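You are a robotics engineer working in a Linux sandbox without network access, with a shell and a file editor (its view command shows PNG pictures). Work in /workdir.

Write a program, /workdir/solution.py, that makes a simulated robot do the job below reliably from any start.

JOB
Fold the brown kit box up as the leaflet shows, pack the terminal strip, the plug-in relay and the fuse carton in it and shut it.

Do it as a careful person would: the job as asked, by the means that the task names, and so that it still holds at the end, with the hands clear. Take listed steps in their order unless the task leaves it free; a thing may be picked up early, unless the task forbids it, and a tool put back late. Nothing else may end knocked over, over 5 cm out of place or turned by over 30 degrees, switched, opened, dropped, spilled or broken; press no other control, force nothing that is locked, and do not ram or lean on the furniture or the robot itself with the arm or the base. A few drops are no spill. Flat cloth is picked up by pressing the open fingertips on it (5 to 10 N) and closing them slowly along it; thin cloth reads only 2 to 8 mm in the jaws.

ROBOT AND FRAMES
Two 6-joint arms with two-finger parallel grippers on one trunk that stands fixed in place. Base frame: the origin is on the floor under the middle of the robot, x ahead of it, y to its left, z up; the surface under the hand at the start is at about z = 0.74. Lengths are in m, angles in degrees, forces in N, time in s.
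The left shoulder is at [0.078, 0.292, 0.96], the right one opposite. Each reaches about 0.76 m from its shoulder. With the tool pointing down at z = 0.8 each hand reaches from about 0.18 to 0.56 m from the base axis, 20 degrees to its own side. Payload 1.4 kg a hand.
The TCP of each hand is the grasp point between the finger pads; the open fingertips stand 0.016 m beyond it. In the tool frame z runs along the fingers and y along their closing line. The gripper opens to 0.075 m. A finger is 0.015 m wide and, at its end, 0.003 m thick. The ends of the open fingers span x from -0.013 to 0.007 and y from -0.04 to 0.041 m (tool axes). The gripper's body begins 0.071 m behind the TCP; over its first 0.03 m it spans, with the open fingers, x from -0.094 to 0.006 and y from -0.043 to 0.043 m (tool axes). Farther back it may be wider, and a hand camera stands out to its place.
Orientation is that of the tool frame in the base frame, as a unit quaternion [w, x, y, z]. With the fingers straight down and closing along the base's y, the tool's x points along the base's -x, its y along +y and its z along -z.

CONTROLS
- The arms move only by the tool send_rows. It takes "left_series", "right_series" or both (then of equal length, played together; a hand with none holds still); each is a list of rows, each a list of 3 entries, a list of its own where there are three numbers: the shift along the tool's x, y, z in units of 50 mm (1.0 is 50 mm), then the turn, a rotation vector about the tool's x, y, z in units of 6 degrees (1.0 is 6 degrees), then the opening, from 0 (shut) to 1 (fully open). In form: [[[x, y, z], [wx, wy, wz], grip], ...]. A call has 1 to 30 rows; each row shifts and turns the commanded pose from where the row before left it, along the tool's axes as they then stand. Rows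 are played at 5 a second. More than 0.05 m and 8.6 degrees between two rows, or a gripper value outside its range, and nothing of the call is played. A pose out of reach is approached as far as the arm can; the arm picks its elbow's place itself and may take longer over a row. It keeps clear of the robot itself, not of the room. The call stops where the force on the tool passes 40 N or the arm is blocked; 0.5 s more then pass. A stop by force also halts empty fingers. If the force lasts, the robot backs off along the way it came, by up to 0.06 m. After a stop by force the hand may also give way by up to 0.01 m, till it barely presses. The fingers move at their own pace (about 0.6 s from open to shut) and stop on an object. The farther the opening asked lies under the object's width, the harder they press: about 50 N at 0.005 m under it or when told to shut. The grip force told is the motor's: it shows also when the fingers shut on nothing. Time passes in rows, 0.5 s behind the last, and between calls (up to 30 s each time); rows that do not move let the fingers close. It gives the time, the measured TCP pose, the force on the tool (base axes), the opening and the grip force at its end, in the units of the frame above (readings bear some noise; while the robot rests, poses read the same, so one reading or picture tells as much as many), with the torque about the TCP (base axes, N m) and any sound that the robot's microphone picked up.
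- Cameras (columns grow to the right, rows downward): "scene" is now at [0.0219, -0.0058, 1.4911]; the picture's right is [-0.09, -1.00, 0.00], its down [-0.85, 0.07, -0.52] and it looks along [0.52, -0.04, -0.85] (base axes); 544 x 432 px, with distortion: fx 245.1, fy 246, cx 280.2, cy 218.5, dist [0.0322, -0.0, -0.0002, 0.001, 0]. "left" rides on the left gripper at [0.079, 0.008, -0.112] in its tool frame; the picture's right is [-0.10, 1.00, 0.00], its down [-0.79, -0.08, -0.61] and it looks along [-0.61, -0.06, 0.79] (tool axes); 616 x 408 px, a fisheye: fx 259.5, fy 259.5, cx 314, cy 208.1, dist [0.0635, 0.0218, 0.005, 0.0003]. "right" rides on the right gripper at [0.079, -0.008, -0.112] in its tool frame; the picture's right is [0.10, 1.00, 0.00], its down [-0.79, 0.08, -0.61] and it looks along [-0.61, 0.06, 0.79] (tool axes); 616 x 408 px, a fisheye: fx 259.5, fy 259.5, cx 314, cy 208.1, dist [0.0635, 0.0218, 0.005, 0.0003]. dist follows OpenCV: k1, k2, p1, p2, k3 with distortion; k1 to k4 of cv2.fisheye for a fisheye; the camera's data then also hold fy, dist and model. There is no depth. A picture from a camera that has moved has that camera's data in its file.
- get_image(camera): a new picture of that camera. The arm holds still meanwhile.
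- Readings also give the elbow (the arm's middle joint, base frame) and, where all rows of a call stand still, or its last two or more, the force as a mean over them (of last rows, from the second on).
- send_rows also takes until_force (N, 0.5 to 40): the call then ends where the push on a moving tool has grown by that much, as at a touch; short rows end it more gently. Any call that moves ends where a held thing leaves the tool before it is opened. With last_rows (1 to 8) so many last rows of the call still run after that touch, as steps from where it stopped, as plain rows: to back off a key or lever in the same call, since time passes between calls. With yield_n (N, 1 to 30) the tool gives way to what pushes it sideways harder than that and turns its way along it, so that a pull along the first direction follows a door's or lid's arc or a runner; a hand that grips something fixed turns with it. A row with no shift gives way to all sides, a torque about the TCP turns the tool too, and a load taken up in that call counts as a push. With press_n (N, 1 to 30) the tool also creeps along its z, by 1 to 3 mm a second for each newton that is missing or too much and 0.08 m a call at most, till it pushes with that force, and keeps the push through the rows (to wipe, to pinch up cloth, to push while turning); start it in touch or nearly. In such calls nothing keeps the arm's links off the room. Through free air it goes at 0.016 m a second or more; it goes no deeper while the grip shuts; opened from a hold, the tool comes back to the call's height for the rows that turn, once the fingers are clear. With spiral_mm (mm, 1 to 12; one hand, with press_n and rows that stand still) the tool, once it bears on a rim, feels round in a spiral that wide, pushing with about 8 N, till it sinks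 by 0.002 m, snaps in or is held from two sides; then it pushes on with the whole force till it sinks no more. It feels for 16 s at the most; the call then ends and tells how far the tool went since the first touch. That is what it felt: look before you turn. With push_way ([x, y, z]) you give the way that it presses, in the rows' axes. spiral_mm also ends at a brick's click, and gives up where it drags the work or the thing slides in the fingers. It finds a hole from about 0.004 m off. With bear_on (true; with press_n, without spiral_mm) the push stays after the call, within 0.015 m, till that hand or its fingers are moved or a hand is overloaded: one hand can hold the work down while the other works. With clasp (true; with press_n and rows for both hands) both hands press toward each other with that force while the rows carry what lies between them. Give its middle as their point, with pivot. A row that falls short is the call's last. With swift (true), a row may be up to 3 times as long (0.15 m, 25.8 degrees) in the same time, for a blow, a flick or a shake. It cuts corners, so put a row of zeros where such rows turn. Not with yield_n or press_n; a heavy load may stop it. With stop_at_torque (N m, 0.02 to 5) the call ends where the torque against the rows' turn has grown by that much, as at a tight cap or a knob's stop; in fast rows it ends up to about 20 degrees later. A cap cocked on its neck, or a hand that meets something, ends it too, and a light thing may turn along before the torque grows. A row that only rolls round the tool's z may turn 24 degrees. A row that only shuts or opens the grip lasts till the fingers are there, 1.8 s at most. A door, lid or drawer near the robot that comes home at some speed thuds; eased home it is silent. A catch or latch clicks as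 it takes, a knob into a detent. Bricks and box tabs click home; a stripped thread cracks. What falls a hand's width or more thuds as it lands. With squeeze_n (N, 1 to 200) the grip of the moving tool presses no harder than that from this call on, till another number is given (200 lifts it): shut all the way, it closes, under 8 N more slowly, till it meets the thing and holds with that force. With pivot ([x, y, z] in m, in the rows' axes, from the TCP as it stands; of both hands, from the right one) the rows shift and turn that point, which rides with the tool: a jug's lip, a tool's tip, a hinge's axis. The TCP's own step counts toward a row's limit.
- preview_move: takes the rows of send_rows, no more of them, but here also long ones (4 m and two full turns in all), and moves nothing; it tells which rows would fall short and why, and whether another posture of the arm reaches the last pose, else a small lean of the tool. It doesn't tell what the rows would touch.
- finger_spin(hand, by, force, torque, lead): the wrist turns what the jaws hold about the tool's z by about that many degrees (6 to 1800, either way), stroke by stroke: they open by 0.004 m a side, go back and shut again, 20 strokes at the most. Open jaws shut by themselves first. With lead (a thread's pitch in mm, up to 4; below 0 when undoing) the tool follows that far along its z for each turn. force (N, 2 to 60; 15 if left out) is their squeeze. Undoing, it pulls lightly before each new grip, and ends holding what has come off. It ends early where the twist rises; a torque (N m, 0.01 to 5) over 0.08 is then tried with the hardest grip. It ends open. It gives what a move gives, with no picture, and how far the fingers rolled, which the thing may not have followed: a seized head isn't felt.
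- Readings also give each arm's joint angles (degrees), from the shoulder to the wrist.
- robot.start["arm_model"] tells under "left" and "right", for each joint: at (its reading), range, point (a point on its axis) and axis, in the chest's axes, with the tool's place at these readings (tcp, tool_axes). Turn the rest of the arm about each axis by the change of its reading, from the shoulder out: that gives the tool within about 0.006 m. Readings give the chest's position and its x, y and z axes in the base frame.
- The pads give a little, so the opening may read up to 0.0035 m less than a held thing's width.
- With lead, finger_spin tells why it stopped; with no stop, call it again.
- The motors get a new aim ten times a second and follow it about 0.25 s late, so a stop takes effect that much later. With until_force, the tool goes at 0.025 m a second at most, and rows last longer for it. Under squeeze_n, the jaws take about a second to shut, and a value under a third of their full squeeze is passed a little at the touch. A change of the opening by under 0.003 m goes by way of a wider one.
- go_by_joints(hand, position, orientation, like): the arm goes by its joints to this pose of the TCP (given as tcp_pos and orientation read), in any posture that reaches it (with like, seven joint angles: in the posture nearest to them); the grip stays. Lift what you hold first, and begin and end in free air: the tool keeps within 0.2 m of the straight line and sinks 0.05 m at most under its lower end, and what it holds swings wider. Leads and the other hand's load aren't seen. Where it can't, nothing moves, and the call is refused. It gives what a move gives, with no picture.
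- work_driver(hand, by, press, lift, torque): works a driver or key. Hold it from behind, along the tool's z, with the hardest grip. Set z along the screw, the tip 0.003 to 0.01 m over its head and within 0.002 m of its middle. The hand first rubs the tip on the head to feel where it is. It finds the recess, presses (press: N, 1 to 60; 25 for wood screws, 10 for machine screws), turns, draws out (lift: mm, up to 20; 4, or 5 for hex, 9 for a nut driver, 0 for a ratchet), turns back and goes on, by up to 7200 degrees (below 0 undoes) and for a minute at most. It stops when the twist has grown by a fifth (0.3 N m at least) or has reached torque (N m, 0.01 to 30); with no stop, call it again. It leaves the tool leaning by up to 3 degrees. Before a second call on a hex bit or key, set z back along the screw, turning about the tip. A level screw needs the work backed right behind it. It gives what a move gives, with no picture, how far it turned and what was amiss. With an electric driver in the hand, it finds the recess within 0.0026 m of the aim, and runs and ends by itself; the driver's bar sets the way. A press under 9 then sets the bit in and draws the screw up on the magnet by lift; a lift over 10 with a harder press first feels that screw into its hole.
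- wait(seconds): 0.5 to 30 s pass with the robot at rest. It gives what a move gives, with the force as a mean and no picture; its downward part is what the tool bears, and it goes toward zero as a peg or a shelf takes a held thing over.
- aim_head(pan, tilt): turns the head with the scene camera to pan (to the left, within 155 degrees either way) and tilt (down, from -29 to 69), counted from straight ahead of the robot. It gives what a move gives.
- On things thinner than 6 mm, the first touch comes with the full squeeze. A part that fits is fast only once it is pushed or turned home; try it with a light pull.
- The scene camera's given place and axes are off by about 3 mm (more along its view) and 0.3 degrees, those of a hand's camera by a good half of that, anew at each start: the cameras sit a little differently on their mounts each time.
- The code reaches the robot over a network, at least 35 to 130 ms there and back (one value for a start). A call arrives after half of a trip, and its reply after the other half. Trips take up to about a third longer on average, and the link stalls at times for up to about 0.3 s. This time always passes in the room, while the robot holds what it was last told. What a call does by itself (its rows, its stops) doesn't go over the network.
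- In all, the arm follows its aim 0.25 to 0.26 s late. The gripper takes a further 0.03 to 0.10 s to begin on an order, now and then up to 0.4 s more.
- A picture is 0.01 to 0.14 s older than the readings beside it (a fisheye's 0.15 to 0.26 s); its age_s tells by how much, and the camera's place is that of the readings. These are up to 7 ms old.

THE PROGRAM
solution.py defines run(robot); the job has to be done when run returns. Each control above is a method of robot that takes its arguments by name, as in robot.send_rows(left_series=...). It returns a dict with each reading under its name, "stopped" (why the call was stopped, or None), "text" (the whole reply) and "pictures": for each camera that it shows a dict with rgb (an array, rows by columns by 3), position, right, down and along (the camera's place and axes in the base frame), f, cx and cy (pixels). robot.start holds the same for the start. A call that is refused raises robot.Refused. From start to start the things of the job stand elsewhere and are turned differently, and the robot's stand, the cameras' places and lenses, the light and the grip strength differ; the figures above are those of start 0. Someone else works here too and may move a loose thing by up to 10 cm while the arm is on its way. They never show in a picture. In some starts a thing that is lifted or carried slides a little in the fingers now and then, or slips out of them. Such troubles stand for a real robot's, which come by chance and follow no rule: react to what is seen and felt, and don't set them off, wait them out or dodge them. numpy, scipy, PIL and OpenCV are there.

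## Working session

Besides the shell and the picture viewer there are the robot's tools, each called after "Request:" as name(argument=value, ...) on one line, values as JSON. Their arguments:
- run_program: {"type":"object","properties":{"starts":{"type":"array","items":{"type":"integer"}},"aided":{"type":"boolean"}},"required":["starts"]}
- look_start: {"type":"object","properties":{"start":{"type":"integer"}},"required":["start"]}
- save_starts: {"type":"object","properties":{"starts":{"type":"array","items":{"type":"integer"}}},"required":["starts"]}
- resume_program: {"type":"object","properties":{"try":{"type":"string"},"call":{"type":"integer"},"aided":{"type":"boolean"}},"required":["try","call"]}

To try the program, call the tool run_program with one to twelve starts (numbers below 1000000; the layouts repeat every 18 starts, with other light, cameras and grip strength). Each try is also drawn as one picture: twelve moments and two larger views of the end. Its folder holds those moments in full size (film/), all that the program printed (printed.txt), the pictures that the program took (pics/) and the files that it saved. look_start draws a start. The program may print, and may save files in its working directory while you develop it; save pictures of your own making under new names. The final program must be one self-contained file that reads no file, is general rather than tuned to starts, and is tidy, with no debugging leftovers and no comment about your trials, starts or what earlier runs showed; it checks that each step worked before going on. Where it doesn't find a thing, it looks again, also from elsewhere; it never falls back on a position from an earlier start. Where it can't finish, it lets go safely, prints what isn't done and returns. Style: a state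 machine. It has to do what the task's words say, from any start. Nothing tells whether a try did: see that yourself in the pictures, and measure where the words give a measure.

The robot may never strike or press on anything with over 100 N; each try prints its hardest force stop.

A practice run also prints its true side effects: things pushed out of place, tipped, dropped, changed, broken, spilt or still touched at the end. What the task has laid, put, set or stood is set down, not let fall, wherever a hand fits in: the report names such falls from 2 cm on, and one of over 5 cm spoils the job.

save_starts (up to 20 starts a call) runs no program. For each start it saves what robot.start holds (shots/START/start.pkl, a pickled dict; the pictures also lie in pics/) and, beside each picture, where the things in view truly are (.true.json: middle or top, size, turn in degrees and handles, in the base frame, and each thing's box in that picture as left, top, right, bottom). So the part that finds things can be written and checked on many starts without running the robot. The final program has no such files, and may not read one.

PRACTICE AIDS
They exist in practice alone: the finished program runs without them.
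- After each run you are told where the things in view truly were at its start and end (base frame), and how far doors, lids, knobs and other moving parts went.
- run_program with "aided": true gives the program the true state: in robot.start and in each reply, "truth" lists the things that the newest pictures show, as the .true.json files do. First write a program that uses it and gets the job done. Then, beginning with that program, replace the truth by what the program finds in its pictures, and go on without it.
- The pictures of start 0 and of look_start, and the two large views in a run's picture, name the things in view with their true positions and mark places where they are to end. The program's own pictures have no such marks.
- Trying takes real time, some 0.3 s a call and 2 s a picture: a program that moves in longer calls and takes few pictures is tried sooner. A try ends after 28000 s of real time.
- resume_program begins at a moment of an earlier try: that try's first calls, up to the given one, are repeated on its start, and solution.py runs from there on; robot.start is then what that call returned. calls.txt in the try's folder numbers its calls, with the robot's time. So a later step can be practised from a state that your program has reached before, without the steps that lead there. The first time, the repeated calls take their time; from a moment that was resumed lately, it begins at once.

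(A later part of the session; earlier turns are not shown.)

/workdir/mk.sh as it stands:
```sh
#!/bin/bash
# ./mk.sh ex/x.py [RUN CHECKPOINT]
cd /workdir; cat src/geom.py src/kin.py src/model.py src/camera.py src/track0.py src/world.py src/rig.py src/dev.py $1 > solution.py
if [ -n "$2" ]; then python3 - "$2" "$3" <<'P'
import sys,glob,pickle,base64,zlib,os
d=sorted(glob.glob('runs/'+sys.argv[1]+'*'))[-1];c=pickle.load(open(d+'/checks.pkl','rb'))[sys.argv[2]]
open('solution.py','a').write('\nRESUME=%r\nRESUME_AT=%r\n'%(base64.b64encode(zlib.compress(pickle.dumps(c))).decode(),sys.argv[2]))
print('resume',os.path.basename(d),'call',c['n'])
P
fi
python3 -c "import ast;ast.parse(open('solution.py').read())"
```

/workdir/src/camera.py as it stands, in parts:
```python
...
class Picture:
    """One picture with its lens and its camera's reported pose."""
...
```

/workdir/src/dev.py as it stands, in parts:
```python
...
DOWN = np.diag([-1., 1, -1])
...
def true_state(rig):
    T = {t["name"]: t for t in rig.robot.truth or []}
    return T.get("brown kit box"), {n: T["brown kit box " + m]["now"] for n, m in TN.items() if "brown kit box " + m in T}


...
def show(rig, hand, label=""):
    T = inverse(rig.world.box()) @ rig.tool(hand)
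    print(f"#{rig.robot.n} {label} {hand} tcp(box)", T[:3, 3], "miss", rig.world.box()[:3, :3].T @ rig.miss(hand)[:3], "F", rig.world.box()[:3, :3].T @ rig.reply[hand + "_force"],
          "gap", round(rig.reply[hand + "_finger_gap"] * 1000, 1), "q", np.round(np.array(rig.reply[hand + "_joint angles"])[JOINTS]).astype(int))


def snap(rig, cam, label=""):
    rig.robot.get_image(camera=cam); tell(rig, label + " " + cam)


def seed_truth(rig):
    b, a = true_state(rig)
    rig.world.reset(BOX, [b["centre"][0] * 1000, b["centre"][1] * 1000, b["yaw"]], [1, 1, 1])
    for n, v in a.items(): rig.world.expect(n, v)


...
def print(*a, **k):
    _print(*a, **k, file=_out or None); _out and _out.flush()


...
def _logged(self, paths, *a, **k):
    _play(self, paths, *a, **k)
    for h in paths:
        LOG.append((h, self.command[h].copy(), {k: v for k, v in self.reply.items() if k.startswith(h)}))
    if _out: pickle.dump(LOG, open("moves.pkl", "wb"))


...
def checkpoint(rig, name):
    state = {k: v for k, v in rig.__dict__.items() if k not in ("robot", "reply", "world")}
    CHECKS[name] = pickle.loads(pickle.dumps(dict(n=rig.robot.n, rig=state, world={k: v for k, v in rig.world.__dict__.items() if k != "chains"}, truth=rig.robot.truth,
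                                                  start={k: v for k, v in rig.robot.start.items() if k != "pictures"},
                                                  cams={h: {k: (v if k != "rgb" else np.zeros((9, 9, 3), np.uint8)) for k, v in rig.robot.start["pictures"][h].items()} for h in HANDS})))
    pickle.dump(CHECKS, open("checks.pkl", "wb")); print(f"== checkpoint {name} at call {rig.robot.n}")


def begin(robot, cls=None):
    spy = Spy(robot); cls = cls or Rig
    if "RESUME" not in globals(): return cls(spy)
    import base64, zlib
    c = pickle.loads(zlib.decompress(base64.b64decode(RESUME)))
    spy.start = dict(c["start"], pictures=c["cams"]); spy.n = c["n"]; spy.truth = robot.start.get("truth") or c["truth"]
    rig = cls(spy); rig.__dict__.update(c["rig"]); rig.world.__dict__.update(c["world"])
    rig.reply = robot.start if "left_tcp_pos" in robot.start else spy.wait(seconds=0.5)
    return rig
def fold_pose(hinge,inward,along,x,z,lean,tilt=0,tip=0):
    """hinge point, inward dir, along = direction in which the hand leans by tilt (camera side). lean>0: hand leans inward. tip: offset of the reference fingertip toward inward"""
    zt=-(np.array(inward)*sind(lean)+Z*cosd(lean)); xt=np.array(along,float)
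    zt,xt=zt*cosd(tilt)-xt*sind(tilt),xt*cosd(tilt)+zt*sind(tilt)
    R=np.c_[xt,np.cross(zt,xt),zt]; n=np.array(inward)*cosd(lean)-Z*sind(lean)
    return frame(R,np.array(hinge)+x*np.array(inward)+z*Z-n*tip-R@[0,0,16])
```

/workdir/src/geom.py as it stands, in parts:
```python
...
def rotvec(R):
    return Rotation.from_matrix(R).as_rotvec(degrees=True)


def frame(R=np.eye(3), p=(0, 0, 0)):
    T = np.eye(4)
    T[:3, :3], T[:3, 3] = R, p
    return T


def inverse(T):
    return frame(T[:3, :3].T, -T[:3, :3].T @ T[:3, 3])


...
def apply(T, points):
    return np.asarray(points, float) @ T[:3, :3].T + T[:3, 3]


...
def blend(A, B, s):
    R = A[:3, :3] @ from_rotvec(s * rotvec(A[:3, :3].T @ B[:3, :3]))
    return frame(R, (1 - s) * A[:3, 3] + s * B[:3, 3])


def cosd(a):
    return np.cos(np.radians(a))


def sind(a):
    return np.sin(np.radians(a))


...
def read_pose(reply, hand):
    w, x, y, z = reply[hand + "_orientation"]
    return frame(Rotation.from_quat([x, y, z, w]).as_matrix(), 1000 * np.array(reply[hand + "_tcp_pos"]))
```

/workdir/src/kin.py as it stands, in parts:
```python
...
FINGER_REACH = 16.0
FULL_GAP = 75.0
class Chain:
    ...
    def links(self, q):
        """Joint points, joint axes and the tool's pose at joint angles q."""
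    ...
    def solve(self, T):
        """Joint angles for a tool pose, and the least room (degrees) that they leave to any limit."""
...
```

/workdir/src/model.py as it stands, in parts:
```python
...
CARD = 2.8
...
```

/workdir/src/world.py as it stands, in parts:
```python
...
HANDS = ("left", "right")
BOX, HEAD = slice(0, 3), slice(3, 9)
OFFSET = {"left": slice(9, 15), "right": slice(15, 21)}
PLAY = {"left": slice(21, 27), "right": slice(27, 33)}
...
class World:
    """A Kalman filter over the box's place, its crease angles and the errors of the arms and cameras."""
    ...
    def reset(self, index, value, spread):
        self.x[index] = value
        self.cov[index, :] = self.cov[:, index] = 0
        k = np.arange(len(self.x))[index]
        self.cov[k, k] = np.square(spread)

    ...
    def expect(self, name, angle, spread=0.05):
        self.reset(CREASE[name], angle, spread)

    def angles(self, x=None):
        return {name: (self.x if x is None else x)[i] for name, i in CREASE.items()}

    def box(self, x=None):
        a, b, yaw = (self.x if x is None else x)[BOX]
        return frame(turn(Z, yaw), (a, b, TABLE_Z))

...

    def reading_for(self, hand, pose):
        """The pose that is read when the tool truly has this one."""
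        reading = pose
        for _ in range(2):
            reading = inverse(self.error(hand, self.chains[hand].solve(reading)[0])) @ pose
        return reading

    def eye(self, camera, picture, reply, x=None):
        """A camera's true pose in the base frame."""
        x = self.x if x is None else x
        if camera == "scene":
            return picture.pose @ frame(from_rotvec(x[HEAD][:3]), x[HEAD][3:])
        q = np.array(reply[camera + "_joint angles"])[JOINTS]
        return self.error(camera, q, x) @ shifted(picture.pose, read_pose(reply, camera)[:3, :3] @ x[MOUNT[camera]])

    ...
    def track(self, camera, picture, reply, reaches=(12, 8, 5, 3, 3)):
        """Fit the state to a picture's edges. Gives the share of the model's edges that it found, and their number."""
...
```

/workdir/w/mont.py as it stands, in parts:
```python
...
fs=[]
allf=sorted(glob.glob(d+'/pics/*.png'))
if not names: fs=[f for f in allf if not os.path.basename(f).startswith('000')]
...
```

View /workdir/w/m.png

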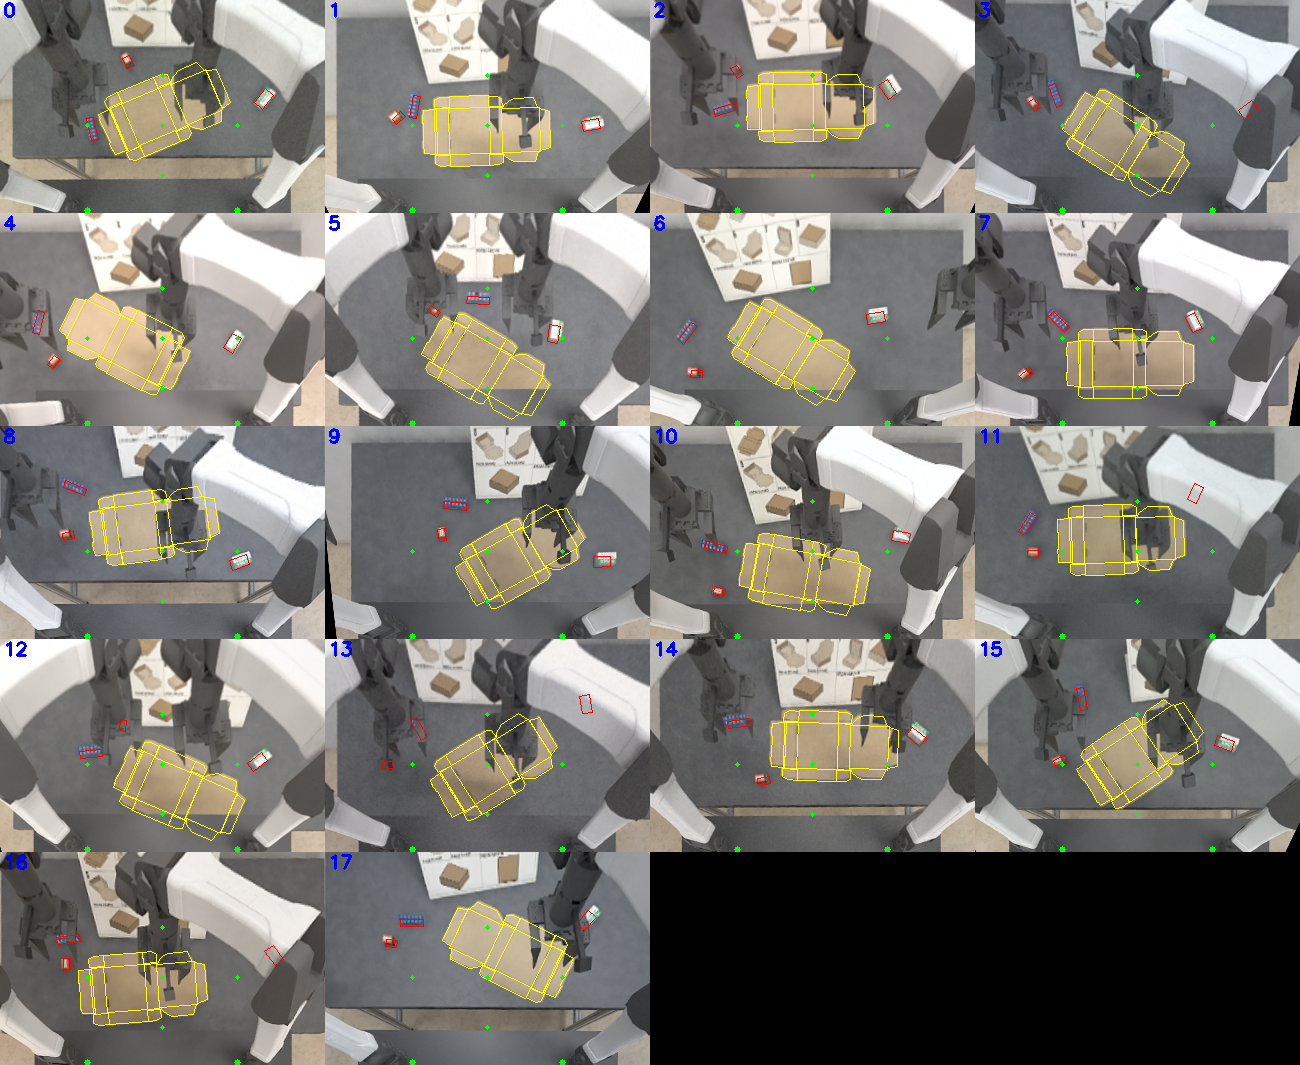

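```bash
cd /workdir; cat > src/rig.py <<'E'
# ---------------------------------------------------------------- moving the arms

STIFFNESS = np.radians([80, 80, 80, 10, 10, 10])  # N m a degree, for each joint
NO_LOAD = np.zeros(6)


class Hindered(Exception):
    """An arm could not follow its path."""


def load_at(force, tip=(0, 0, FINGER_REACH)):
    """A force (N, base axes) that the hand exerts at a point of the tool."""
    return np.r_[force, tip]


class Arm:
    """What has been asked of one arm."""

    def __init__(self, pose):
        self.command, self.aim, self.gap, self.load = pose, pose, FULL_GAP, NO_LOAD
        self.way = np.zeros(6)
        self.drag = np.array([0.35, 0.65, 0.5, 0.5, 0.45, 0.42]) * [[1], [1]]
        self.trim = np.zeros(6)


class Rig:
    """The robot, driven in true poses of the base frame, with the joints' give and friction allowed for."""

    def __init__(self, robot):
        self.robot, self.reply = robot, robot.start
        self.world = World(robot.start)
        self.arms = {hand: Arm(read_pose(robot.start, hand)) for hand in HANDS}

    def tool(self, hand):
        return self.world.tool(hand, self.reply)

    def gap(self, hand):
        return 1000 * self.reply[hand + "_finger_gap"]

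    def joints(self, hand):
        return self.world.chains[hand].solve(read_pose(self.reply, hand))[0]

    def joints_for(self, hand, pose):
        """The joint readings at which the tool truly has this pose."""
        return self.world.chains[hand].solve(pose)[0] - self.world.x[OFFSET[hand]] - self.world.x[PLAY[hand]]

    def by_joints(self, hand, pose):
        arm, reading = self.arms[hand], self.world.chains[hand].links(self.joints_for(hand, pose))[2]
        x, y, z, w = Rotation.from_matrix(reading[:3, :3]).as_quat()
        self.reply = self.robot.go_by_joints(hand=hand, position=(reading[:3, 3] / 1000).tolist(), orientation=[w, x, y, z])
        arm.command, arm.aim, arm.load = reading, pose, NO_LOAD

    def rows(self, hand, path):
        """The rows that take a hand along a list of (pose, gap, load)."""
        arm, chain = self.arms[hand], self.world.chains[hand]
        rows, last = [], self.joints(hand)
        for pose, gap, load in path:
            q = self.joints_for(hand, pose)
            moves = abs(q - last) > 0.08
            arm.way, last = np.where(moves, np.sign(q - last), arm.way), np.where(moves, q, last)
            points, axes, tool = chain.links(q)
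            torque = np.cross(axes, apply(tool, load[3:]) - points) @ load[:3] / 1000
            goal = chain.links(q + torque / STIFFNESS + np.where(arm.way > 0, arm.drag[0], -arm.drag[1]) + arm.trim)[2]
            step = inverse(arm.command) @ goal
            count = int(1 + max(np.linalg.norm(step[:3, 3]) / 49, np.linalg.norm(rotvec(step[:3, :3])) / 8.5))
            start = arm.command
            for i in range(count):
                step = inverse(arm.command) @ blend(start, goal, (i + 1) / count)
                rows.append([(step[:3, 3] / 50).tolist(), (rotvec(step[:3, :3]) / 6).tolist(), float(np.clip(gap / FULL_GAP, 0, 1))])
                arm.command = arm.command @ step
        arm.aim, arm.gap, arm.load = path[-1]
        return rows

    def play(self, paths, rest=0, **options):
        series = {hand + "_series": self.rows(hand, path) for hand, path in paths.items()}
        count = max(map(len, series.values())) + rest
        for rows in series.values():
            rows += [[[0, 0, 0], [0, 0, 0], rows[-1][2]]] * (count - len(rows))
        for i in range(0, count, 30):
            self.reply = self.robot.send_rows(**{key: rows[i:i + 30] for key, rows in series.items()}, **options)
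            if self.reply["stopped"] or "out of reach" in self.reply["text"]:
                raise Hindered(self.reply["stopped"] or "a pose is out of reach")

    def line(self, hand, poses, gap=None, load=None, pace=25.0):
        """A path from the hand's present aim through poses, at `pace` mm a row; the load changes evenly on the way."""
        arm = self.arms[hand]
        gap, load = arm.gap if gap is None else gap, arm.load if load is None else load
        path, last = [], arm.aim
        for pose in poses:
            far = np.linalg.norm(pose[:3, 3] - last[:3, 3]) / pace
            turned = np.linalg.norm(rotvec(last[:3, :3].T @ pose[:3, :3])) / min(7.0, 1.5 + pace / 3)
            count = int(np.ceil(max(far, turned, np.linalg.norm(load[:3] - arm.load[:3]) / 6 / len(poses), 0.5)))
            path += [blend(last, pose, (i + 1) / count) for i in range(count)]
            last = pose
        before = arm.load if arm.load[:3].any() else np.r_[0, 0, 0, load[3:]]
        after = load if load[:3].any() else np.r_[0, 0, 0, before[3:]]
        return [(pose, gap, before + (after - before) * (i + 1) / len(path)) for i, pose in enumerate(path)]

    def move(self, hand, *poses, gap=None, load=None, pace=25.0, rest=0, **options):
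        self.play({hand: self.line(hand, poses or [self.arms[hand].aim], gap, load, pace)}, rest, **options)

    def miss(self, hand):
        """How far the fingertips are from their aim."""
        return apply(self.arms[hand].aim, FINGER_REACH * Z) - apply(self.tool(hand), FINGER_REACH * Z)

    def settle(self, hand, within=1.2, tries=4):
        """In free air, work off what friction leaves between the tool and its aim, and learn that friction."""
        arm = self.arms[hand]
        for _ in range(tries):
            short = (self.joints_for(hand, arm.aim) - self.joints(hand)) * arm.way
            if np.linalg.norm(self.miss(hand)) < within:
                break
            arm.drag = np.clip(arm.drag + 0.5 * short * [arm.way > 0, arm.way < 0], 0.1, 1.6)
            self.move(hand, rest=1)

    def look(self, camera, **options):
        if camera != "scene":
            self.reply = self.robot.wait(seconds=0.5)
        picture = Picture(self.robot.get_image(camera=camera)["pictures"][camera])
        return self.world.track(camera, picture, self.reply, **options)


E
python3 - <<'E'
s=open('/workdir/src/dev.py').read()
s=s.replace('''rig.world.box()[:3, :3].T @ rig.miss(hand)[:3]''','''rig.world.box()[:3, :3].T @ rig.miss(hand)''').replace("self.command[h].copy()","self.arms[h].command.copy()")
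s=s.replace('''    state = {k: v for k, v in rig.__dict__.items() if k not in ("robot", "reply", "world")}
''','''    state = {k: v for k, v in rig.__dict__.items() if k not in ("robot", "reply", "world")}
    state["arms"] = {h: a.__dict__ for h, a in rig.arms.items()}
''').replace('''rig = cls(spy); rig.__dict__.update(c["rig"]);''','''rig = cls(spy); [rig.arms[h].__dict__.update(a) for h, a in c["rig"].pop("arms").items()]; rig.__dict__.update(c["rig"]);''')
open('/workdir/src/dev.py','w').write(s)
s=open('/workdir/src/world.py').read()
a=s.index('    def reading_for');b=s.index('    def eye(')
open('/workdir/src/world.py','w').write(s[:a]+s[b:])
E
cat > ex/e8.py <<'E'
def truth_fix(rig,h):
    snap(rig,h); b,a=true_state(rig); w=rig.world
    for n,v in a.items(): w.expect(n,v)
    if b: w.reset(BOX,[b["centre"][0]*1000,b["centre"][1]*1000,b["yaw"]],[1,1,1])
    print(rig.look(h))

def stroke(rig,h,name,hinge,inward,along,L,d,leans,tilt=10,N=16,S=8):
    w=rig.world
    def P(x,z,lean,g): return w.box()@fold_pose(hinge,inward,along,x,z,lean,tilt,g/2)
    a0=w.angles()[name]; top=L*sind(a0)
    rig.move(h,P(d,top+25,-2,75),gap=75); truth_fix(rig,h); a0=w.angles()[name]
    d=min(d,70-L*cosd(a0))
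    rig.move(h,P(d,top+10,-2,75),P(d,8,-2,75),pace=10); rig.settle(h); show(rig,h,f'over d={d:.0f}')
    sg=np.sign((w.box()[:3,:3]@inward)@rig.arms[h].aim[:3,1])
    pin=lambda g,share=1: load_at(-N*Z,(0,sg*g/2*share,16))
    rig.move(h,P(d,CARD,-2,75),load=pin(75,0.3),pace=3); show(rig,h,'down')
    g=d+L*cosd(a0)
    rig.move(h,P(d,CARD,-2,g),gap=0,load=pin(g,0.3),rest=4,squeeze_n=S); show(rig,h,'close')
    for lean in leans:
        g=rig.gap(h); rig.move(h,P(d,CARD,lean,g),load=pin(g),pace=4); show(rig,h,f'lean {lean} grip {rig.reply[h+"_gripper_force"]}'); snap(rig,h)
        if rig.gap(h)<8: break
    g=rig.gap(h)
    rig.play({h:[(P(d,CARD,lean+(8-lean)*s,g+(75-g)*s),g+(75-g)*s,pin(g+(75-g)*s)) for s in np.linspace(0,1,7)[1:]]})
    rig.move(h,P(d,CARD,0,75),load=NO_LOAD); rig.move(h,P(d-5,65,0,75),pace=15); truth_fix(rig,h)

def run(robot):
    rig=begin(robot); w=rig.world; seed_truth(rig)
    rig.by_joints('left',frame(DOWN,(300,400,950))); rig.by_joints('right',frame(DOWN,(300,-350,950)))
    print(rig.look('scene'), w.x[BOX]); h='left'
    rig.move(h,w.box()@fold_pose((91.4,-20,0),-X,-Y,0,90,0,10)); show(rig,h); print(rig.look(h,reaches=(24,16,12,8,5,3,3)),w.x[OFFSET[h]])
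    checkpoint(rig,'ready')
    for d,leans in ((20,(5,12,20,30,38)),(30,(10,20,30,38,38,38)),(48,(0,5,10,15,15,15))):
        stroke(rig,h,('side',1),(91.4,-10,0),-X,-Y,48,d,leans); checkpoint(rig,f's{d}')
    print(rig.arms[h].drag)
E
./mk.sh ex/e8.py
cat > w/pr.sh <<'E'
#!/bin/bash
d=$(ls -d /workdir/runs/$1* | sort -V | tail -1); cat $d/log.txt $d/printed.txt | grep -v '^  *\(File "[</]\|[~^]\|got\|_play\|self\|raise\)' | sed 's/np.float64//g'
E
```

```text
(no output)
```

Request:
run_program(starts=[1], aided=true)

```text
start 1: the program crashed; ended at 21 s after 19 calls; force stops 0; side effects: kit box is still touched; kit box right side is still touched; picture: runs/014_start1/film.png
truly, at the start (base frame, m): brown kit box middle [0.376, 0.073, 0.741], turned -179.0 degrees; terminal strip middle [0.473, 0.29, 0.75], turned 171.0 degrees; brown kit box inside top [0.376, 0.071, 0.743], turned -179.0 degrees; plug-in relay middle [0.428, 0.355, 0.75], turned -50.0 degrees; fuse carton middle [0.4, -0.413, 0.75], turned -79.0 degrees; brown kit box right back ear middle [0.263, -0.035, 0.741], turned to 0.0 degrees (shut 90.0, open 0.0); brown kit box right lid wing middle [0.275, -0.139, 0.741], turned to 0.0 degrees (shut 90.0, open 0.0); brown kit box back wall middle [0.378, -0.033, 0.741], turned to -0.0 degrees (shut 90.0, open 0.0); brown kit box lid middle [0.38, -0.134, 0.741], turned to 0.0 degrees (shut 90.0, open 0.0); brown kit box right side middle [0.26, 0.07, 0.741], turned to 0.0 degrees (shut 90.0, open 0.0); brown kit box lid flap middle [0.382, -0.23, 0.741], turned to 0.0 degrees (shut 90.0, open 0.0); brown kit box left lid wing middle [0.486, -0.134, 0.741], turned to 0.0 degrees (shut 90.0, open 0.0); brown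 kit box left back ear middle [0.493, -0.03, 0.741], turned to 0.0 degrees (shut 90.0, open 0.0); brown kit box right front ear middle [0.258, 0.178, 0.741], turned to -0.0 degrees (shut 90.0, open 0.0); brown kit box left side middle [0.491, 0.075, 0.741], turned to 0.0 degrees (shut 90.0, open 0.0); brown kit box front wall middle [0.373, 0.178, 0.741], turned to -0.0 degrees (shut 90.0, open 0.0)
truly, at the end (base frame, m): brown kit box middle [0.374, 0.073, 0.741], turned -179.0 degrees; terminal strip middle [0.473, 0.29, 0.75], turned 171.0 degrees; brown kit box inside top [0.374, 0.071, 0.743], turned -179.0 degrees; plug-in relay middle [0.428, 0.355, 0.75], turned -50.0 degrees; fuse carton middle [0.4, -0.413, 0.75], turned -79.0 degrees; brown kit box right side middle [0.259, 0.07, 0.746], turned to 9.6 degrees (shut 90.0, open 0.0); brown kit box right front ear middle [0.256, 0.178, 0.745], turned to 0.0 degrees (shut 90.0, open 0.0); brown kit box right back ear middle [0.261, -0.035, 0.745], turned to 0.1 degrees (shut 90.0, open 0.0); brown kit box front wall middle [0.371, 0.179, 0.742], turned to 0.0 degrees (shut 90.0, open 0.0); brown kit box back wall middle [0.376, -0.033, 0.741], turned to 0.1 degrees (shut 90.0, open 0.0); brown kit box wall top middle [0.371, 0.206, 0.742], turned to -0.0 degrees (shut 90.0, open 0.0); brown kit box inner wall middle [0.37, 0.233, 0.742], turned to -0.0 degrees (shut 90.0, open 0.0); brown kit box right lid wing middle [0.273, -0.139, 0.742], turned to 0.0 degrees (shut 90.0, open 0.0); brown kit box left side middle [0.489, 0.075, 0.742], turned to 0.0 degrees (shut 90.0, open 0.0); brown kit box left front ear middle [0.487, 0.183, 0.742], turned to -0.0 degrees (shut 90.0, open 0.0); brown kit box lid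 middle [0.379, -0.133, 0.742], turned to -0.1 degrees (shut 90.0, open 0.0)
truly, parts that move: brown kit box right back ear turns from 90 (shut) to 0 (open) degrees: 0 at the start, 0 to 0.1 on the way, 0.1 at the end; brown kit box right lid wing turns from 90 (shut) to 0 (open) degrees: 0 at the start, 0 to 0 on the way, 0 at the end; brown kit box back wall turns from 90 (shut) to 0 (open) degrees: -0 at the start, -0 to 0.1 on the way, 0.1 at the end; brown kit box lid turns from 90 (shut) to 0 (open) degrees: 0 at the start, -0.1 to 0 on the way, -0.1 at the end; brown kit box right side turns from 90 (shut) to 0 (open) degrees: 0 at the start, 0 to 9.6 on the way, 9.6 at the end; brown kit box lid flap turns from 90 (shut) to 0 (open) degrees: 0 at the start, 0 to 0 on the way, 0 at the end; brown kit box left lid wing turns from 90 (shut) to 0 (open) degrees: 0 at the start, 0 to 0 on the way, 0 at the end; brown kit box left back ear turns from 90 (shut) to 0 (open) degrees: 0 at the start, 0 to 0 on the way, 0 at the end
Traceback (most recent call last):
  File "solution.py", line 757, in run
    stroke(rig,h,('side',1),(91.4,-10,0),-X,-Y,48,d,leans); checkpoint(rig,f's{d}')
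    ~~~~~~^^^^^^^^^^^^^^^^^^^^^^^^^^^^^^^^^^^^^^^^^^^^^^^^
  File "solution.py", line 744, in stroke
    g=rig.gap(h); rig.move(h,P(d,CARD,lean,g),load=pin(g),pace=4); show(rig,h,f'lean {lean} grip {rig.reply[h+"_gripper_force"]}'); snap(rig,h)
                  ~~~~~~~~^^^^^^^^^^^^^^^^^^^^^^^^^^^^^^^^^^^^^^^
  File "solution.py", line 595, in move
    self.play({hand: self.line(hand, poses or [self.arms[hand].aim], gap, load, pace)}, rest, **options)
    ~~~~~~~~~^^^^^^^^^^^^^^^^^^^^^^^^^^^^^^^^^^^^^^^^^^^^^^^^^^^^^^^^^^^^^^^^^^^^^^^^^^^^^^^^^^^^^^^^^^^
  File "solution.py", line 687, in _logged
    _play(self, paths, *a, **k)
    ~~~~~^^^^^^^^^^^^^^^^^^^^^^
  File "solution.py", line 570, in play
    series = {hand + "_series": self.rows(hand, path) for hand, path in paths.items()}
                                ~~~~~~~~~^^^^^^^^^^^^
  File "solution.py", line 564, in rows
    rows.append([(step[:3, 3] / 50).tolist(), (rotvec(step[:3, :3]) / 6).tolist(), float(np.clip(gap / FULL_GAP, 0, 1))])
                                               ~~~~~~^^^^^^^^^^^^^^
  File "solution.py", line 31, in rotvec
    return Rotation.from_matrix(R).as_rotvec(degrees=True)
           ~~~~~~~~~~~~~~~~~~~~^^^
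  File "scipy/spatial/transform/_rotation.pyx", line 1143, in scipy.spatial.transform._rotation.Rotation.from_matrix
ValueError: Non-positive determinant (left-handed or null coordinate frame) in rotation matrix 0: [[0. 0. 0.]
 [0. 0. 0.]
 [0. 0. 0.]].
```

```bash
cd /workdir; w/pr.sh
```

```text
((1.0), 287) [ 375.9   73.1 -178.6]
#4  left tcp(box) [ 91.3 -22.  104.7] miss [ 0.  -0.8  1.1] F [ 1.8 -2.5  0.4] gap 75.0 q [ 44  15 119  40  83 -44]
((1.0), 165) [-0.4  0.7 -0.6  1.6  2.4 -1.9]
== checkpoint ready at call 6
#8  left truth ([0.376, 0.073, 0.741], -179.0, 0) {}
((1.0), 149)
#15 over d=20 left tcp(box) [109.2 -10.9  22.3] miss [ 0.3 -2.   0.1] F [-0.8 -0.7  0.5] gap 75.0 q [ 50  24 129  15  83 -37]
#16 down left tcp(box) [111.7 -14.6  17.7] miss [-2.4  1.9 -0.4] F [ 0.1  0.8 17. ] gap 75.0 q [ 50  25 130  15  83 -37]
#17 close left tcp(box) [109.1 -15.2  17.5] miss [-3.3  2.6 -0.1] F [ 2.4  0.4 16.9] gap 65.8 q [ 50  26 129  16  83 -37]
#18 lean 5 grip 10.4 left tcp(box) [107.9 -15.8  21.5] miss [-5.3  3.3 -0.1] F [ 1.   0.6 15.4] gap 63.3 q [ 46  28 123  24  77 -40]
#19  left truth ([0.374, 0.073, 0.741], -179.0, 0) {'s+': 9.6}
Traceback (most recent call last):
  File "solution.py", line 757, in run
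    stroke(rig,h,('side',1),(91.4,-10,0),-X,-Y,48,d,leans); checkpoint(rig,f's{d}')
  File "solution.py", line 744, in stroke
    g=rig.gap(h); rig.move(h,P(d,CARD,lean,g),load=pin(g),pace=4); show(rig,h,f'lean {lean} grip {rig.reply[h+"_gripper_force"]}'); snap(rig,h)
  File "solution.py", line 595, in move
  File "solution.py", line 687, in _logged
  File "solution.py", line 570, in play
    series = {hand + "_series": self.rows(hand, path) for hand, path in paths.items()}
  File "solution.py", line 564, in rows
    rows.append([(step[:3, 3] / 50).tolist(), (rotvec(step[:3, :3]) / 6).tolist(), float(np.clip(gap / FULL_GAP, 0, 1))])
  File "solution.py", line 31, in rotvec
    return Rotation.from_matrix(R).as_rotvec(degrees=True)
  File "scipy/spatial/transform/_rotation.pyx", line 1143, in scipy.spatial.transform._rotation.Rotation.from_matrix
ValueError: Non-positive determinant (left-handed or null coordinate frame) in rotation matrix 0: [[0. 0. 0.]
 [0. 0. 0.]
 [0. 0. 0.]].
```

```bash
cd /workdir; python3 - <<'E'
s=open('src/rig.py').read()
a=s.index("            step = inverse(arm.command) @ goal");b=s.index("        arm.aim, arm.gap, arm.load = path[-1]")
s=s[:a]+'''            step = inverse(arm.command) @ goal
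            count = int(1 + max(np.linalg.norm(step[:3, 3]) / 49, np.linalg.norm(rotvec(step[:3, :3])) / 8.5))
            for i in range(count):
                part = inverse(blend(arm.command, goal, i / count)) @ blend(arm.command, goal, (i + 1) / count)
                rows.append([(part[:3, 3] / 50).tolist(), (rotvec(part[:3, :3]) / 6).tolist(), float(np.clip(gap / FULL_GAP, 0, 1))])
            arm.command = goal
'''+s[b:]
open('src/rig.py','w').write(s)
s=open('ex/e8.py').read()
s=s.replace('''    rig=begin(robot); w=rig.world; seed_truth(rig)
    rig.by_joints('left',frame(DOWN,(300,400,950))); rig.by_joints('right',frame(DOWN,(300,-350,950)))
    print(rig.look('scene'), w.x[BOX]); h='left'
    rig.move(h,w.box()@fold_pose((91.4,-20,0),-X,-Y,0,90,0,10)); show(rig,h); print(rig.look(h,reaches=(24,16,12,8,5,3,3)),w.x[OFFSET[h]])
    checkpoint(rig,'ready')
''','''    rig=begin(robot); w=rig.world; h='left'
''')
open('ex/e8.py','w').write(s)
E
./mk.sh ex/e8.py 014 ready
```

```text
resume 014_start1 call 6
```

Request:
resume_program(try="014_start1", call=6, aided=true)

```text
start 1: the program ran to its end; ended at 73 s after 70 calls; force stops 0; side effects: none; picture: runs/015_start1/film.png
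truly, at the start (base frame, m): brown kit box middle [0.376, 0.073, 0.741], turned -179.0 degrees; terminal strip middle [0.473, 0.29, 0.75], turned 171.0 degrees; brown kit box inside top [0.376, 0.071, 0.743], turned -179.0 degrees; plug-in relay middle [0.428, 0.355, 0.75], turned -50.0 degrees; fuse carton middle [0.4, -0.413, 0.75], turned -79.0 degrees; brown kit box right back ear middle [0.263, -0.035, 0.741], turned to 0.0 degrees (shut 90.0, open 0.0); brown kit box right lid wing middle [0.275, -0.139, 0.741], turned to 0.0 degrees (shut 90.0, open 0.0); brown kit box back wall middle [0.378, -0.033, 0.741], turned to -0.0 degrees (shut 90.0, open 0.0); brown kit box lid middle [0.38, -0.134, 0.741], turned to 0.0 degrees (shut 90.0, open 0.0); brown kit box right side middle [0.26, 0.07, 0.741], turned to 0.0 degrees (shut 90.0, open 0.0); brown kit box lid flap middle [0.382, -0.23, 0.741], turned to 0.0 degrees (shut 90.0, open 0.0); brown kit box left lid wing middle [0.486, -0.134, 0.741], turned to 0.0 degrees (shut 90.0, open 0.0); brown kit box left back ear middle [0.493, -0.03, 0.741], turned to 0.0 degrees (shut 90.0, open 0.0); brown kit box right front ear middle [0.258, 0.178, 0.741], turned to -0.0 degrees (shut 90.0, open 0.0); brown kit box left side middle [0.491, 0.075, 0.741], turned to 0.0 degrees (shut 90.0, open 0.0); brown kit box front wall middle [0.373, 0.178, 0.741], turned to -0.0 degrees (shut 90.0, open 0.0)
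truly, at the end (base frame, m): brown kit box middle [0.361, 0.073, 0.742], turned -177.0 degrees; terminal strip middle [0.473, 0.29, 0.75], turned 171.0 degrees; brown kit box inside top [0.361, 0.071, 0.743], turned -177.0 degrees; plug-in relay middle [0.428, 0.355, 0.75], turned -50.0 degrees; fuse carton middle [0.4, -0.413, 0.75], turned -79.0 degrees; brown kit box right side middle [0.246, 0.068, 0.743], turned to 2.8 degrees (shut 90.0, open 0.0); brown kit box right front ear middle [0.241, 0.175, 0.743], turned to 0.1 degrees (shut 90.0, open 0.0); brown kit box right back ear middle [0.251, -0.037, 0.743], turned to 0.1 degrees (shut 90.0, open 0.0); brown kit box front wall middle [0.357, 0.179, 0.742], turned to 0.0 degrees (shut 90.0, open 0.0); brown kit box wall top middle [0.355, 0.206, 0.742], turned to -0.0 degrees (shut 90.0, open 0.0); brown kit box back wall middle [0.366, -0.033, 0.742], turned to -0.0 degrees (shut 90.0, open 0.0); brown kit box inner wall middle [0.354, 0.233, 0.742], turned to -0.0 degrees (shut 90.0, open 0.0); brown kit box right lid wing middle [0.266, -0.141, 0.742], turned to 0.0 degrees (shut 90.0, open 0.0); brown kit box left side middle [0.477, 0.078, 0.742], turned to 0.1 degrees (shut 90.0, open 0.0); brown kit box lid flap middle [0.375, -0.229, 0.741], turned to 0.0 degrees (shut 90.0, open 0.0); brown kit box left front ear middle [0.472, 0.186, 0.742], turned to 0.1 degrees (shut 90.0, open 0.0)
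truly, parts that move: brown kit box right back ear turns from 90 (shut) to 0 (open) degrees: 0 at the start, 0 to 0.1 on the way, 0.1 at the end; brown kit box right lid wing turns from 90 (shut) to 0 (open) degrees: 0 at the start, 0 to 0 on the way, 0 at the end; brown kit box back wall turns from 90 (shut) to 0 (open) degrees: -0 at the start, -0 to 0.1 on the way, -0 at the end; brown kit box lid turns from 90 (shut) to 0 (open) degrees: 0 at the start, -0.1 to 0 on the way, 0 at the end; brown kit box right side turns from 90 (shut) to 0 (open) degrees: 0 at the start, 0 to 16.6 on the way, 2.8 at the end; brown kit box lid flap turns from 90 (shut) to 0 (open) degrees: 0 at the start, 0 to 0 on the way, 0 at the end; brown kit box left lid wing turns from 90 (shut) to 0 (open) degrees: 0 at the start, 0 to 0 on the way, 0 at the end; brown kit box left back ear turns from 90 (shut) to 0 (open) degrees: 0 at the start, 0 to 0.2 on the way, 0.2 at the end
```

```bash
cd /workdir; w/pr.sh
```

```text
#8  left truth ([0.376, 0.073, 0.741], -179.0, 0) {}
((1.0), 149)
#15 over d=20 left tcp(box) [109.4 -12.4  22.5] miss [ 0.  -0.5 -0. ] F [ 0.5 -0.5  0.6] gap 75.0 q [ 50  24 129  15  83 -37]
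#16 down left tcp(box) [112.1 -14.1  17.5] miss [-2.9  1.4 -0.2] F [ 2.3  2.  18.3] gap 75.0 q [ 50  25 130  15  83 -37]
#17 close left tcp(box) [108.6 -14.3  17.4] miss [-2.8  1.7  0. ] F [ 2.3  1.  17.1] gap 65.2 q [ 50  26 129  16  83 -37]
#18 lean 5 grip 7.2 left tcp(box) [107.1 -15.2  20.9] miss [-4.7  2.7  0.5] F [ 3.  -0.6 15.8] gap 65.0 q [ 47  28 123  24  78 -40]
#19  left truth ([0.374, 0.073, 0.741], -179.0, 0) {'s+': 9.1}
#20 lean 12 grip 0.1 left tcp(box) [ 96.2 -15.2  22. ] miss [3.9 2.6 3. ] F [ 1.7  0.4 14.2] gap 40.6 q [ 43  32 116  31  73 -43]
#21  left truth ([0.371, 0.073, 0.741], -178.0, 0) {}
#22 lean 20 grip 0.1 left tcp(box) [ 83.6 -15.6  20. ] miss [1.6 3.1 4.6] F [ 0.8  0.2 10.1] gap 14.8 q [ 39  40 106  42  68 -48]
#23  left truth ([0.369, 0.073, 0.741], -178.0, 0) {}
#24 lean 30 grip 1.7 left tcp(box) [ 74.9 -16.7  15.5] miss [-5.1  4.3  4.6] F [ 3.2 -0.1 13.9] gap 0.0 q [ 36  50  91  57  63 -53]
#25  left truth ([0.366, 0.073, 0.741], -178.0, 0) {}
#29  left truth ([0.372, 0.073, 0.742], -178.0, 0) {}
((1.0), 166)
== checkpoint s20 at call 31
#33  left truth ([0.372, 0.073, 0.742], -178.0, 0) {}
((1.0), 153)
#37 over d=22 left tcp(box) [107.3 -13.2  22.1] miss [0.1 0.4 0.3] F [-0.8  0.1  0.6] gap 75.0 q [ 50  24 130  15  83 -36]
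#38 down left tcp(box) [110.6 -14.3  17.7] miss [-3.3  1.6 -0.4] F [-1.1  0.4 17.8] gap 75.0 q [ 50  25 130  15  83 -36]
#39 close left tcp(box) [108.4 -15.7  17.3] miss [-3.7  3.1  0.1] F [ 3.4 -0.5 18.3] gap 69.4 q [ 50  25 129  16  83 -36]
#40 lean 10 grip 0.1 left tcp(box) [100.2 -16.3  23.2] miss [0.7 3.9 1.3] F [ 0.9  0.5 15.5] gap 55.7 q [ 44  31 119  29  75 -42]
#41  left truth ([0.369, 0.073, 0.741], -178.0, 0) {}
#42 lean 20 grip 0.0 left tcp(box) [ 86.9 -16.8  22.5] miss [3.5 4.3 4.7] F [ 1.  -0.8 13.7] gap 29.1 q [ 40  38 108  41  69 -47]
#43  left truth ([0.365, 0.073, 0.741], -178.0, 0) {}
#44 lean 30 grip 0.0 left tcp(box) [ 73.5 -17.7  16.5] miss [0.8 5.2 7.4] F [ 2.1  0.1 13.9] gap 0.0 q [ 36  48  94  54  64 -52]
#45  left truth ([0.363, 0.073, 0.741], -178.0, 0) {}
#49  left truth ([0.366, 0.073, 0.741], -178.0, 0) {}
((1.0), 169)
== checkpoint s30 at call 51
#53  left truth ([0.366, 0.073, 0.741], -178.0, 0) {}
((1.0), 138)
#56 over d=22 left tcp(box) [106.7 -13.   22.9] miss [ 0.7  0.2 -0.5] F [-1.  -0.5  1.2] gap 74.5 q [ 51  23 131  15  83 -35]
#57 down left tcp(box) [110.5 -15.8  17.8] miss [-3.3  3.2 -0.6] F [-1.1 -0.6 18.5] gap 74.5 q [ 51  24 131  14  83 -35]
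#58 close left tcp(box) [108.4 -16.7  17.5] miss [-3.7  4.2 -0.1] F [ 3.1 -0.4 18.3] gap 69.7 q [ 51  25 130  16  84 -35]
#59 lean 0 grip 6.2 left tcp(box) [108.9 -17.   18.7] miss [-4.8  4.6 -0. ] F [ 2.2 -0.1 17.1] gap 69.7 q [ 50  25 129  18  82 -36]
#60  left truth ([0.364, 0.073, 0.741], -178.0, 0) {'s+': 2.7}
#61 lean 5 grip 9.5 left tcp(box) [107.9 -17.1  21.8] miss [-5.4  4.9 -0.2] F [ 2.3  0.3 16.8] gap 66.4 q [ 48  27 124  24  78 -38]
#62  left truth ([0.364, 0.073, 0.741], -178.0, 0) {'s+': 9.8}
#63 lean 10 grip 7.1 left tcp(box) [105.1 -17.6  24.3] miss [-5.8  5.3 -0.2] F [ 3.   0.8 16. ] gap 65.8 q [ 45  30 120  29  75 -40]
#64  left truth ([0.364, 0.073, 0.741], -178.0, 0) {'s+': 16.6}
#65 lean 15 grip 0.1 left tcp(box) [ 98.1 -17.2  25.1] miss [-1.1  4.8  1.4] F [ 0.1  0.1 11.3] gap 50.7 q [ 43  33 115  35  71 -42]
#66  left truth ([0.362, 0.073, 0.741], -178.0, 0) {'s+': 2.7}
#67 lean 15 grip 0.0 left tcp(box) [ 91.2 -17.7  22. ] miss [-1.4  5.3  2.6] F [ 2.4 -0.3 13.7] gap 30.8 q [ 42  34 114  35  72 -43]
#68  left truth ([0.36, 0.073, 0.741], -177.0, 0) {'s+': 2.7}
#69 lean 15 grip 0.0 left tcp(box) [ 83.1 -18.   19.6] miss [-3.1  5.6  2.4] F [-1.   1.5 14.4] gap 9.5 q [ 41  36 112  36  71 -44]
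#70  left truth ([0.357, 0.074, 0.741], -177.0, 0) {'s+': 2.8}
#74  left truth ([0.361, 0.073, 0.742], -177.0, 0) {'s+': 2.8}
((1.0), 164)
== checkpoint s48 at call 76
[[0.3 0.6 0.4 0.4 0.5 0.3]
 [0.2 0.7 0.4 0.5 0.5 0.3]]
```

```bash
cd /workdir; cat > w/zoom.py <<'E'
import sys,cv2,numpy as np,glob,os
# zoom.py run x0 y0 x1 y1 scale cols idx-range(list position)
d=sorted(glob.glob(f'/workdir/runs/{sys.argv[1]}*'))[-1];x0,y0,x1,y1=map(int,sys.argv[2:6]);sc=float(sys.argv[6]);cols=int(sys.argv[7])
fs=sorted(glob.glob(d+'/pics/*.png'));sel=[]
for a in sys.argv[8:]: sel+=eval('fs[%s]'%a) if ':' in a else [fs[int(a)]]
ims=[]
for f in sel:
    im=cv2.imread(f)
    if 'scene' not in f: im=cv2.rotate(im,cv2.ROTATE_180)
    im=cv2.resize((255*(im[y0:y1,x0:x1]/255.)**.65).astype(np.uint8),None,fx=sc,fy=sc,interpolation=cv2.INTER_CUBIC)
    cv2.putText(im,os.path.basename(f)[:-4],(5,18),0,0.6,(0,255,255),2);ims.append(im)
while len(ims)%cols: ims.append(ims[0]*0)
cv2.imwrite('/workdir/w/m.png',np.vstack([np.hstack(ims[i:i+cols]) for i in range(0,len(ims),cols)]))
E
python3 w/zoom.py 015 210 190 390 280 3.6 2 -9:-5
```

```text
(no output)
```

View /workdir/w/m.png

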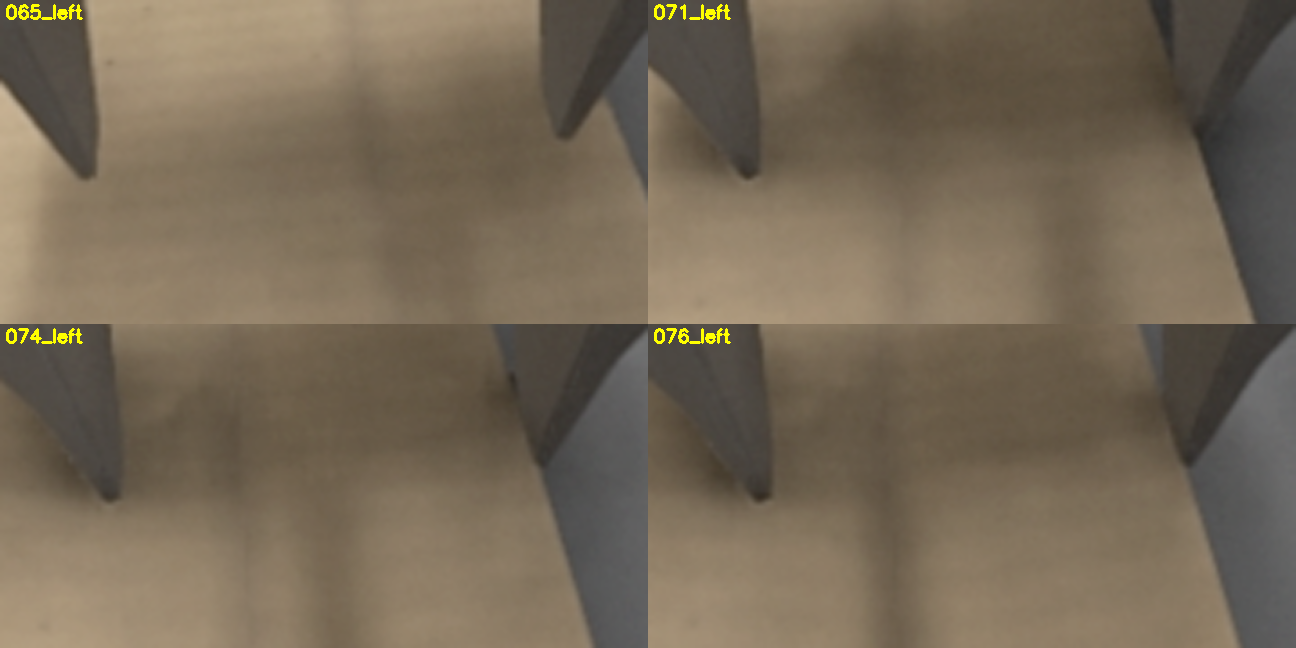

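```bash
cd /workdir; cat > ex/e8.py <<'E'
def truth_fix(rig,h):
    snap(rig,h); b,a=true_state(rig); w=rig.world
    for n,v in a.items(): w.expect(n,v)
    if b: w.reset(BOX,[b["centre"][0]*1000,b["centre"][1]*1000,b["yaw"]],[1,1,1])
    rig.look(h)

def stroke(rig,h,name,hinge,inward,along,L,d,leans,tilt=0,N=22,S=15):
    w=rig.world
    def P(x,z,lean,g): return w.box()@fold_pose(hinge,inward,along,x,z,lean,tilt,g/2)
    a0=w.angles()[name]; top=L*sind(a0)
    d=min(d,71-L*cosd(a0))
    rig.move(h,P(d,top+25,-2,75),gap=75); truth_fix(rig,h)
    rig.move(h,P(d,top+10,-2,75),P(d,7,-2,75),pace=10); rig.settle(h)
    sg=np.sign((w.box()[:3,:3]@inward)@rig.arms[h].aim[:3,1])
    pin=lambda g,share=1: load_at(-N*Z,(0,sg*g/2*share,16))
    rig.move(h,P(d,0,-2,75),pace=3)
    rig.move(h,P(d,CARD,-2,75),load=pin(75,0),pace=3); show(rig,h,f'down {d:.0f} N{N} S{S} tilt{tilt}')
    g=d+L*cosd(a0)
    rig.move(h,P(d,CARD,-2,g),gap=0,load=pin(g,0.2),rest=4,squeeze_n=S); show(rig,h,'close')
    for lean in leans:
        g=rig.gap(h); rig.move(h,P(d,CARD,lean,g),load=pin(g),pace=4); rig.robot.get_image(camera=h)
        print(f'   lean {lean} gap {rig.gap(h):.1f} grip {rig.reply[h+"_gripper_force"]} F',w.box()[:3,:3].T@rig.reply[h+'_force'],'miss',w.box()[:3,:3].T@rig.miss(h),'angle',true_state(rig)[1].get(name))
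        if rig.reply[h+"_gripper_force"]<2 and true_state(rig)[1].get(name)<50: break
    g=rig.gap(h)
    rig.play({h:[(P(d,CARD,lean+(8-lean)*s,g+(75-g)*s),g+(75-g)*s,pin(g+(75-g)*s)) for s in np.linspace(0,1,7)[1:]]})
    rig.move(h,P(d,CARD,0,75),load=NO_LOAD); rig.move(h,P(d-5,65,0,75),pace=15); truth_fix(rig,h)

def run(robot):
    rig=begin(robot); w=rig.world; h='left'
    for i in range(4):
        a=w.angles()['side',1]
        stroke(rig,h,('side',1),(91.4,-10,0),-X,-Y,48,48,(5,12,20,30,38) if a<20 else (10,20,30,38,38) if a<45 else (0,5,10,15,15),S=15 if a<20 else 10); checkpoint(rig,f's{i}')
    for i in range(2):
        stroke(rig,h,('side',-1),(-91.4,-40,0),X,-Y,48,48,(5,12,20,30,38),tilt=0,N=25,S=20); checkpoint(rig,f't{i}')
E
./mk.sh ex/e8.py 014 ready
```

```text
resume 014_start1 call 6
```

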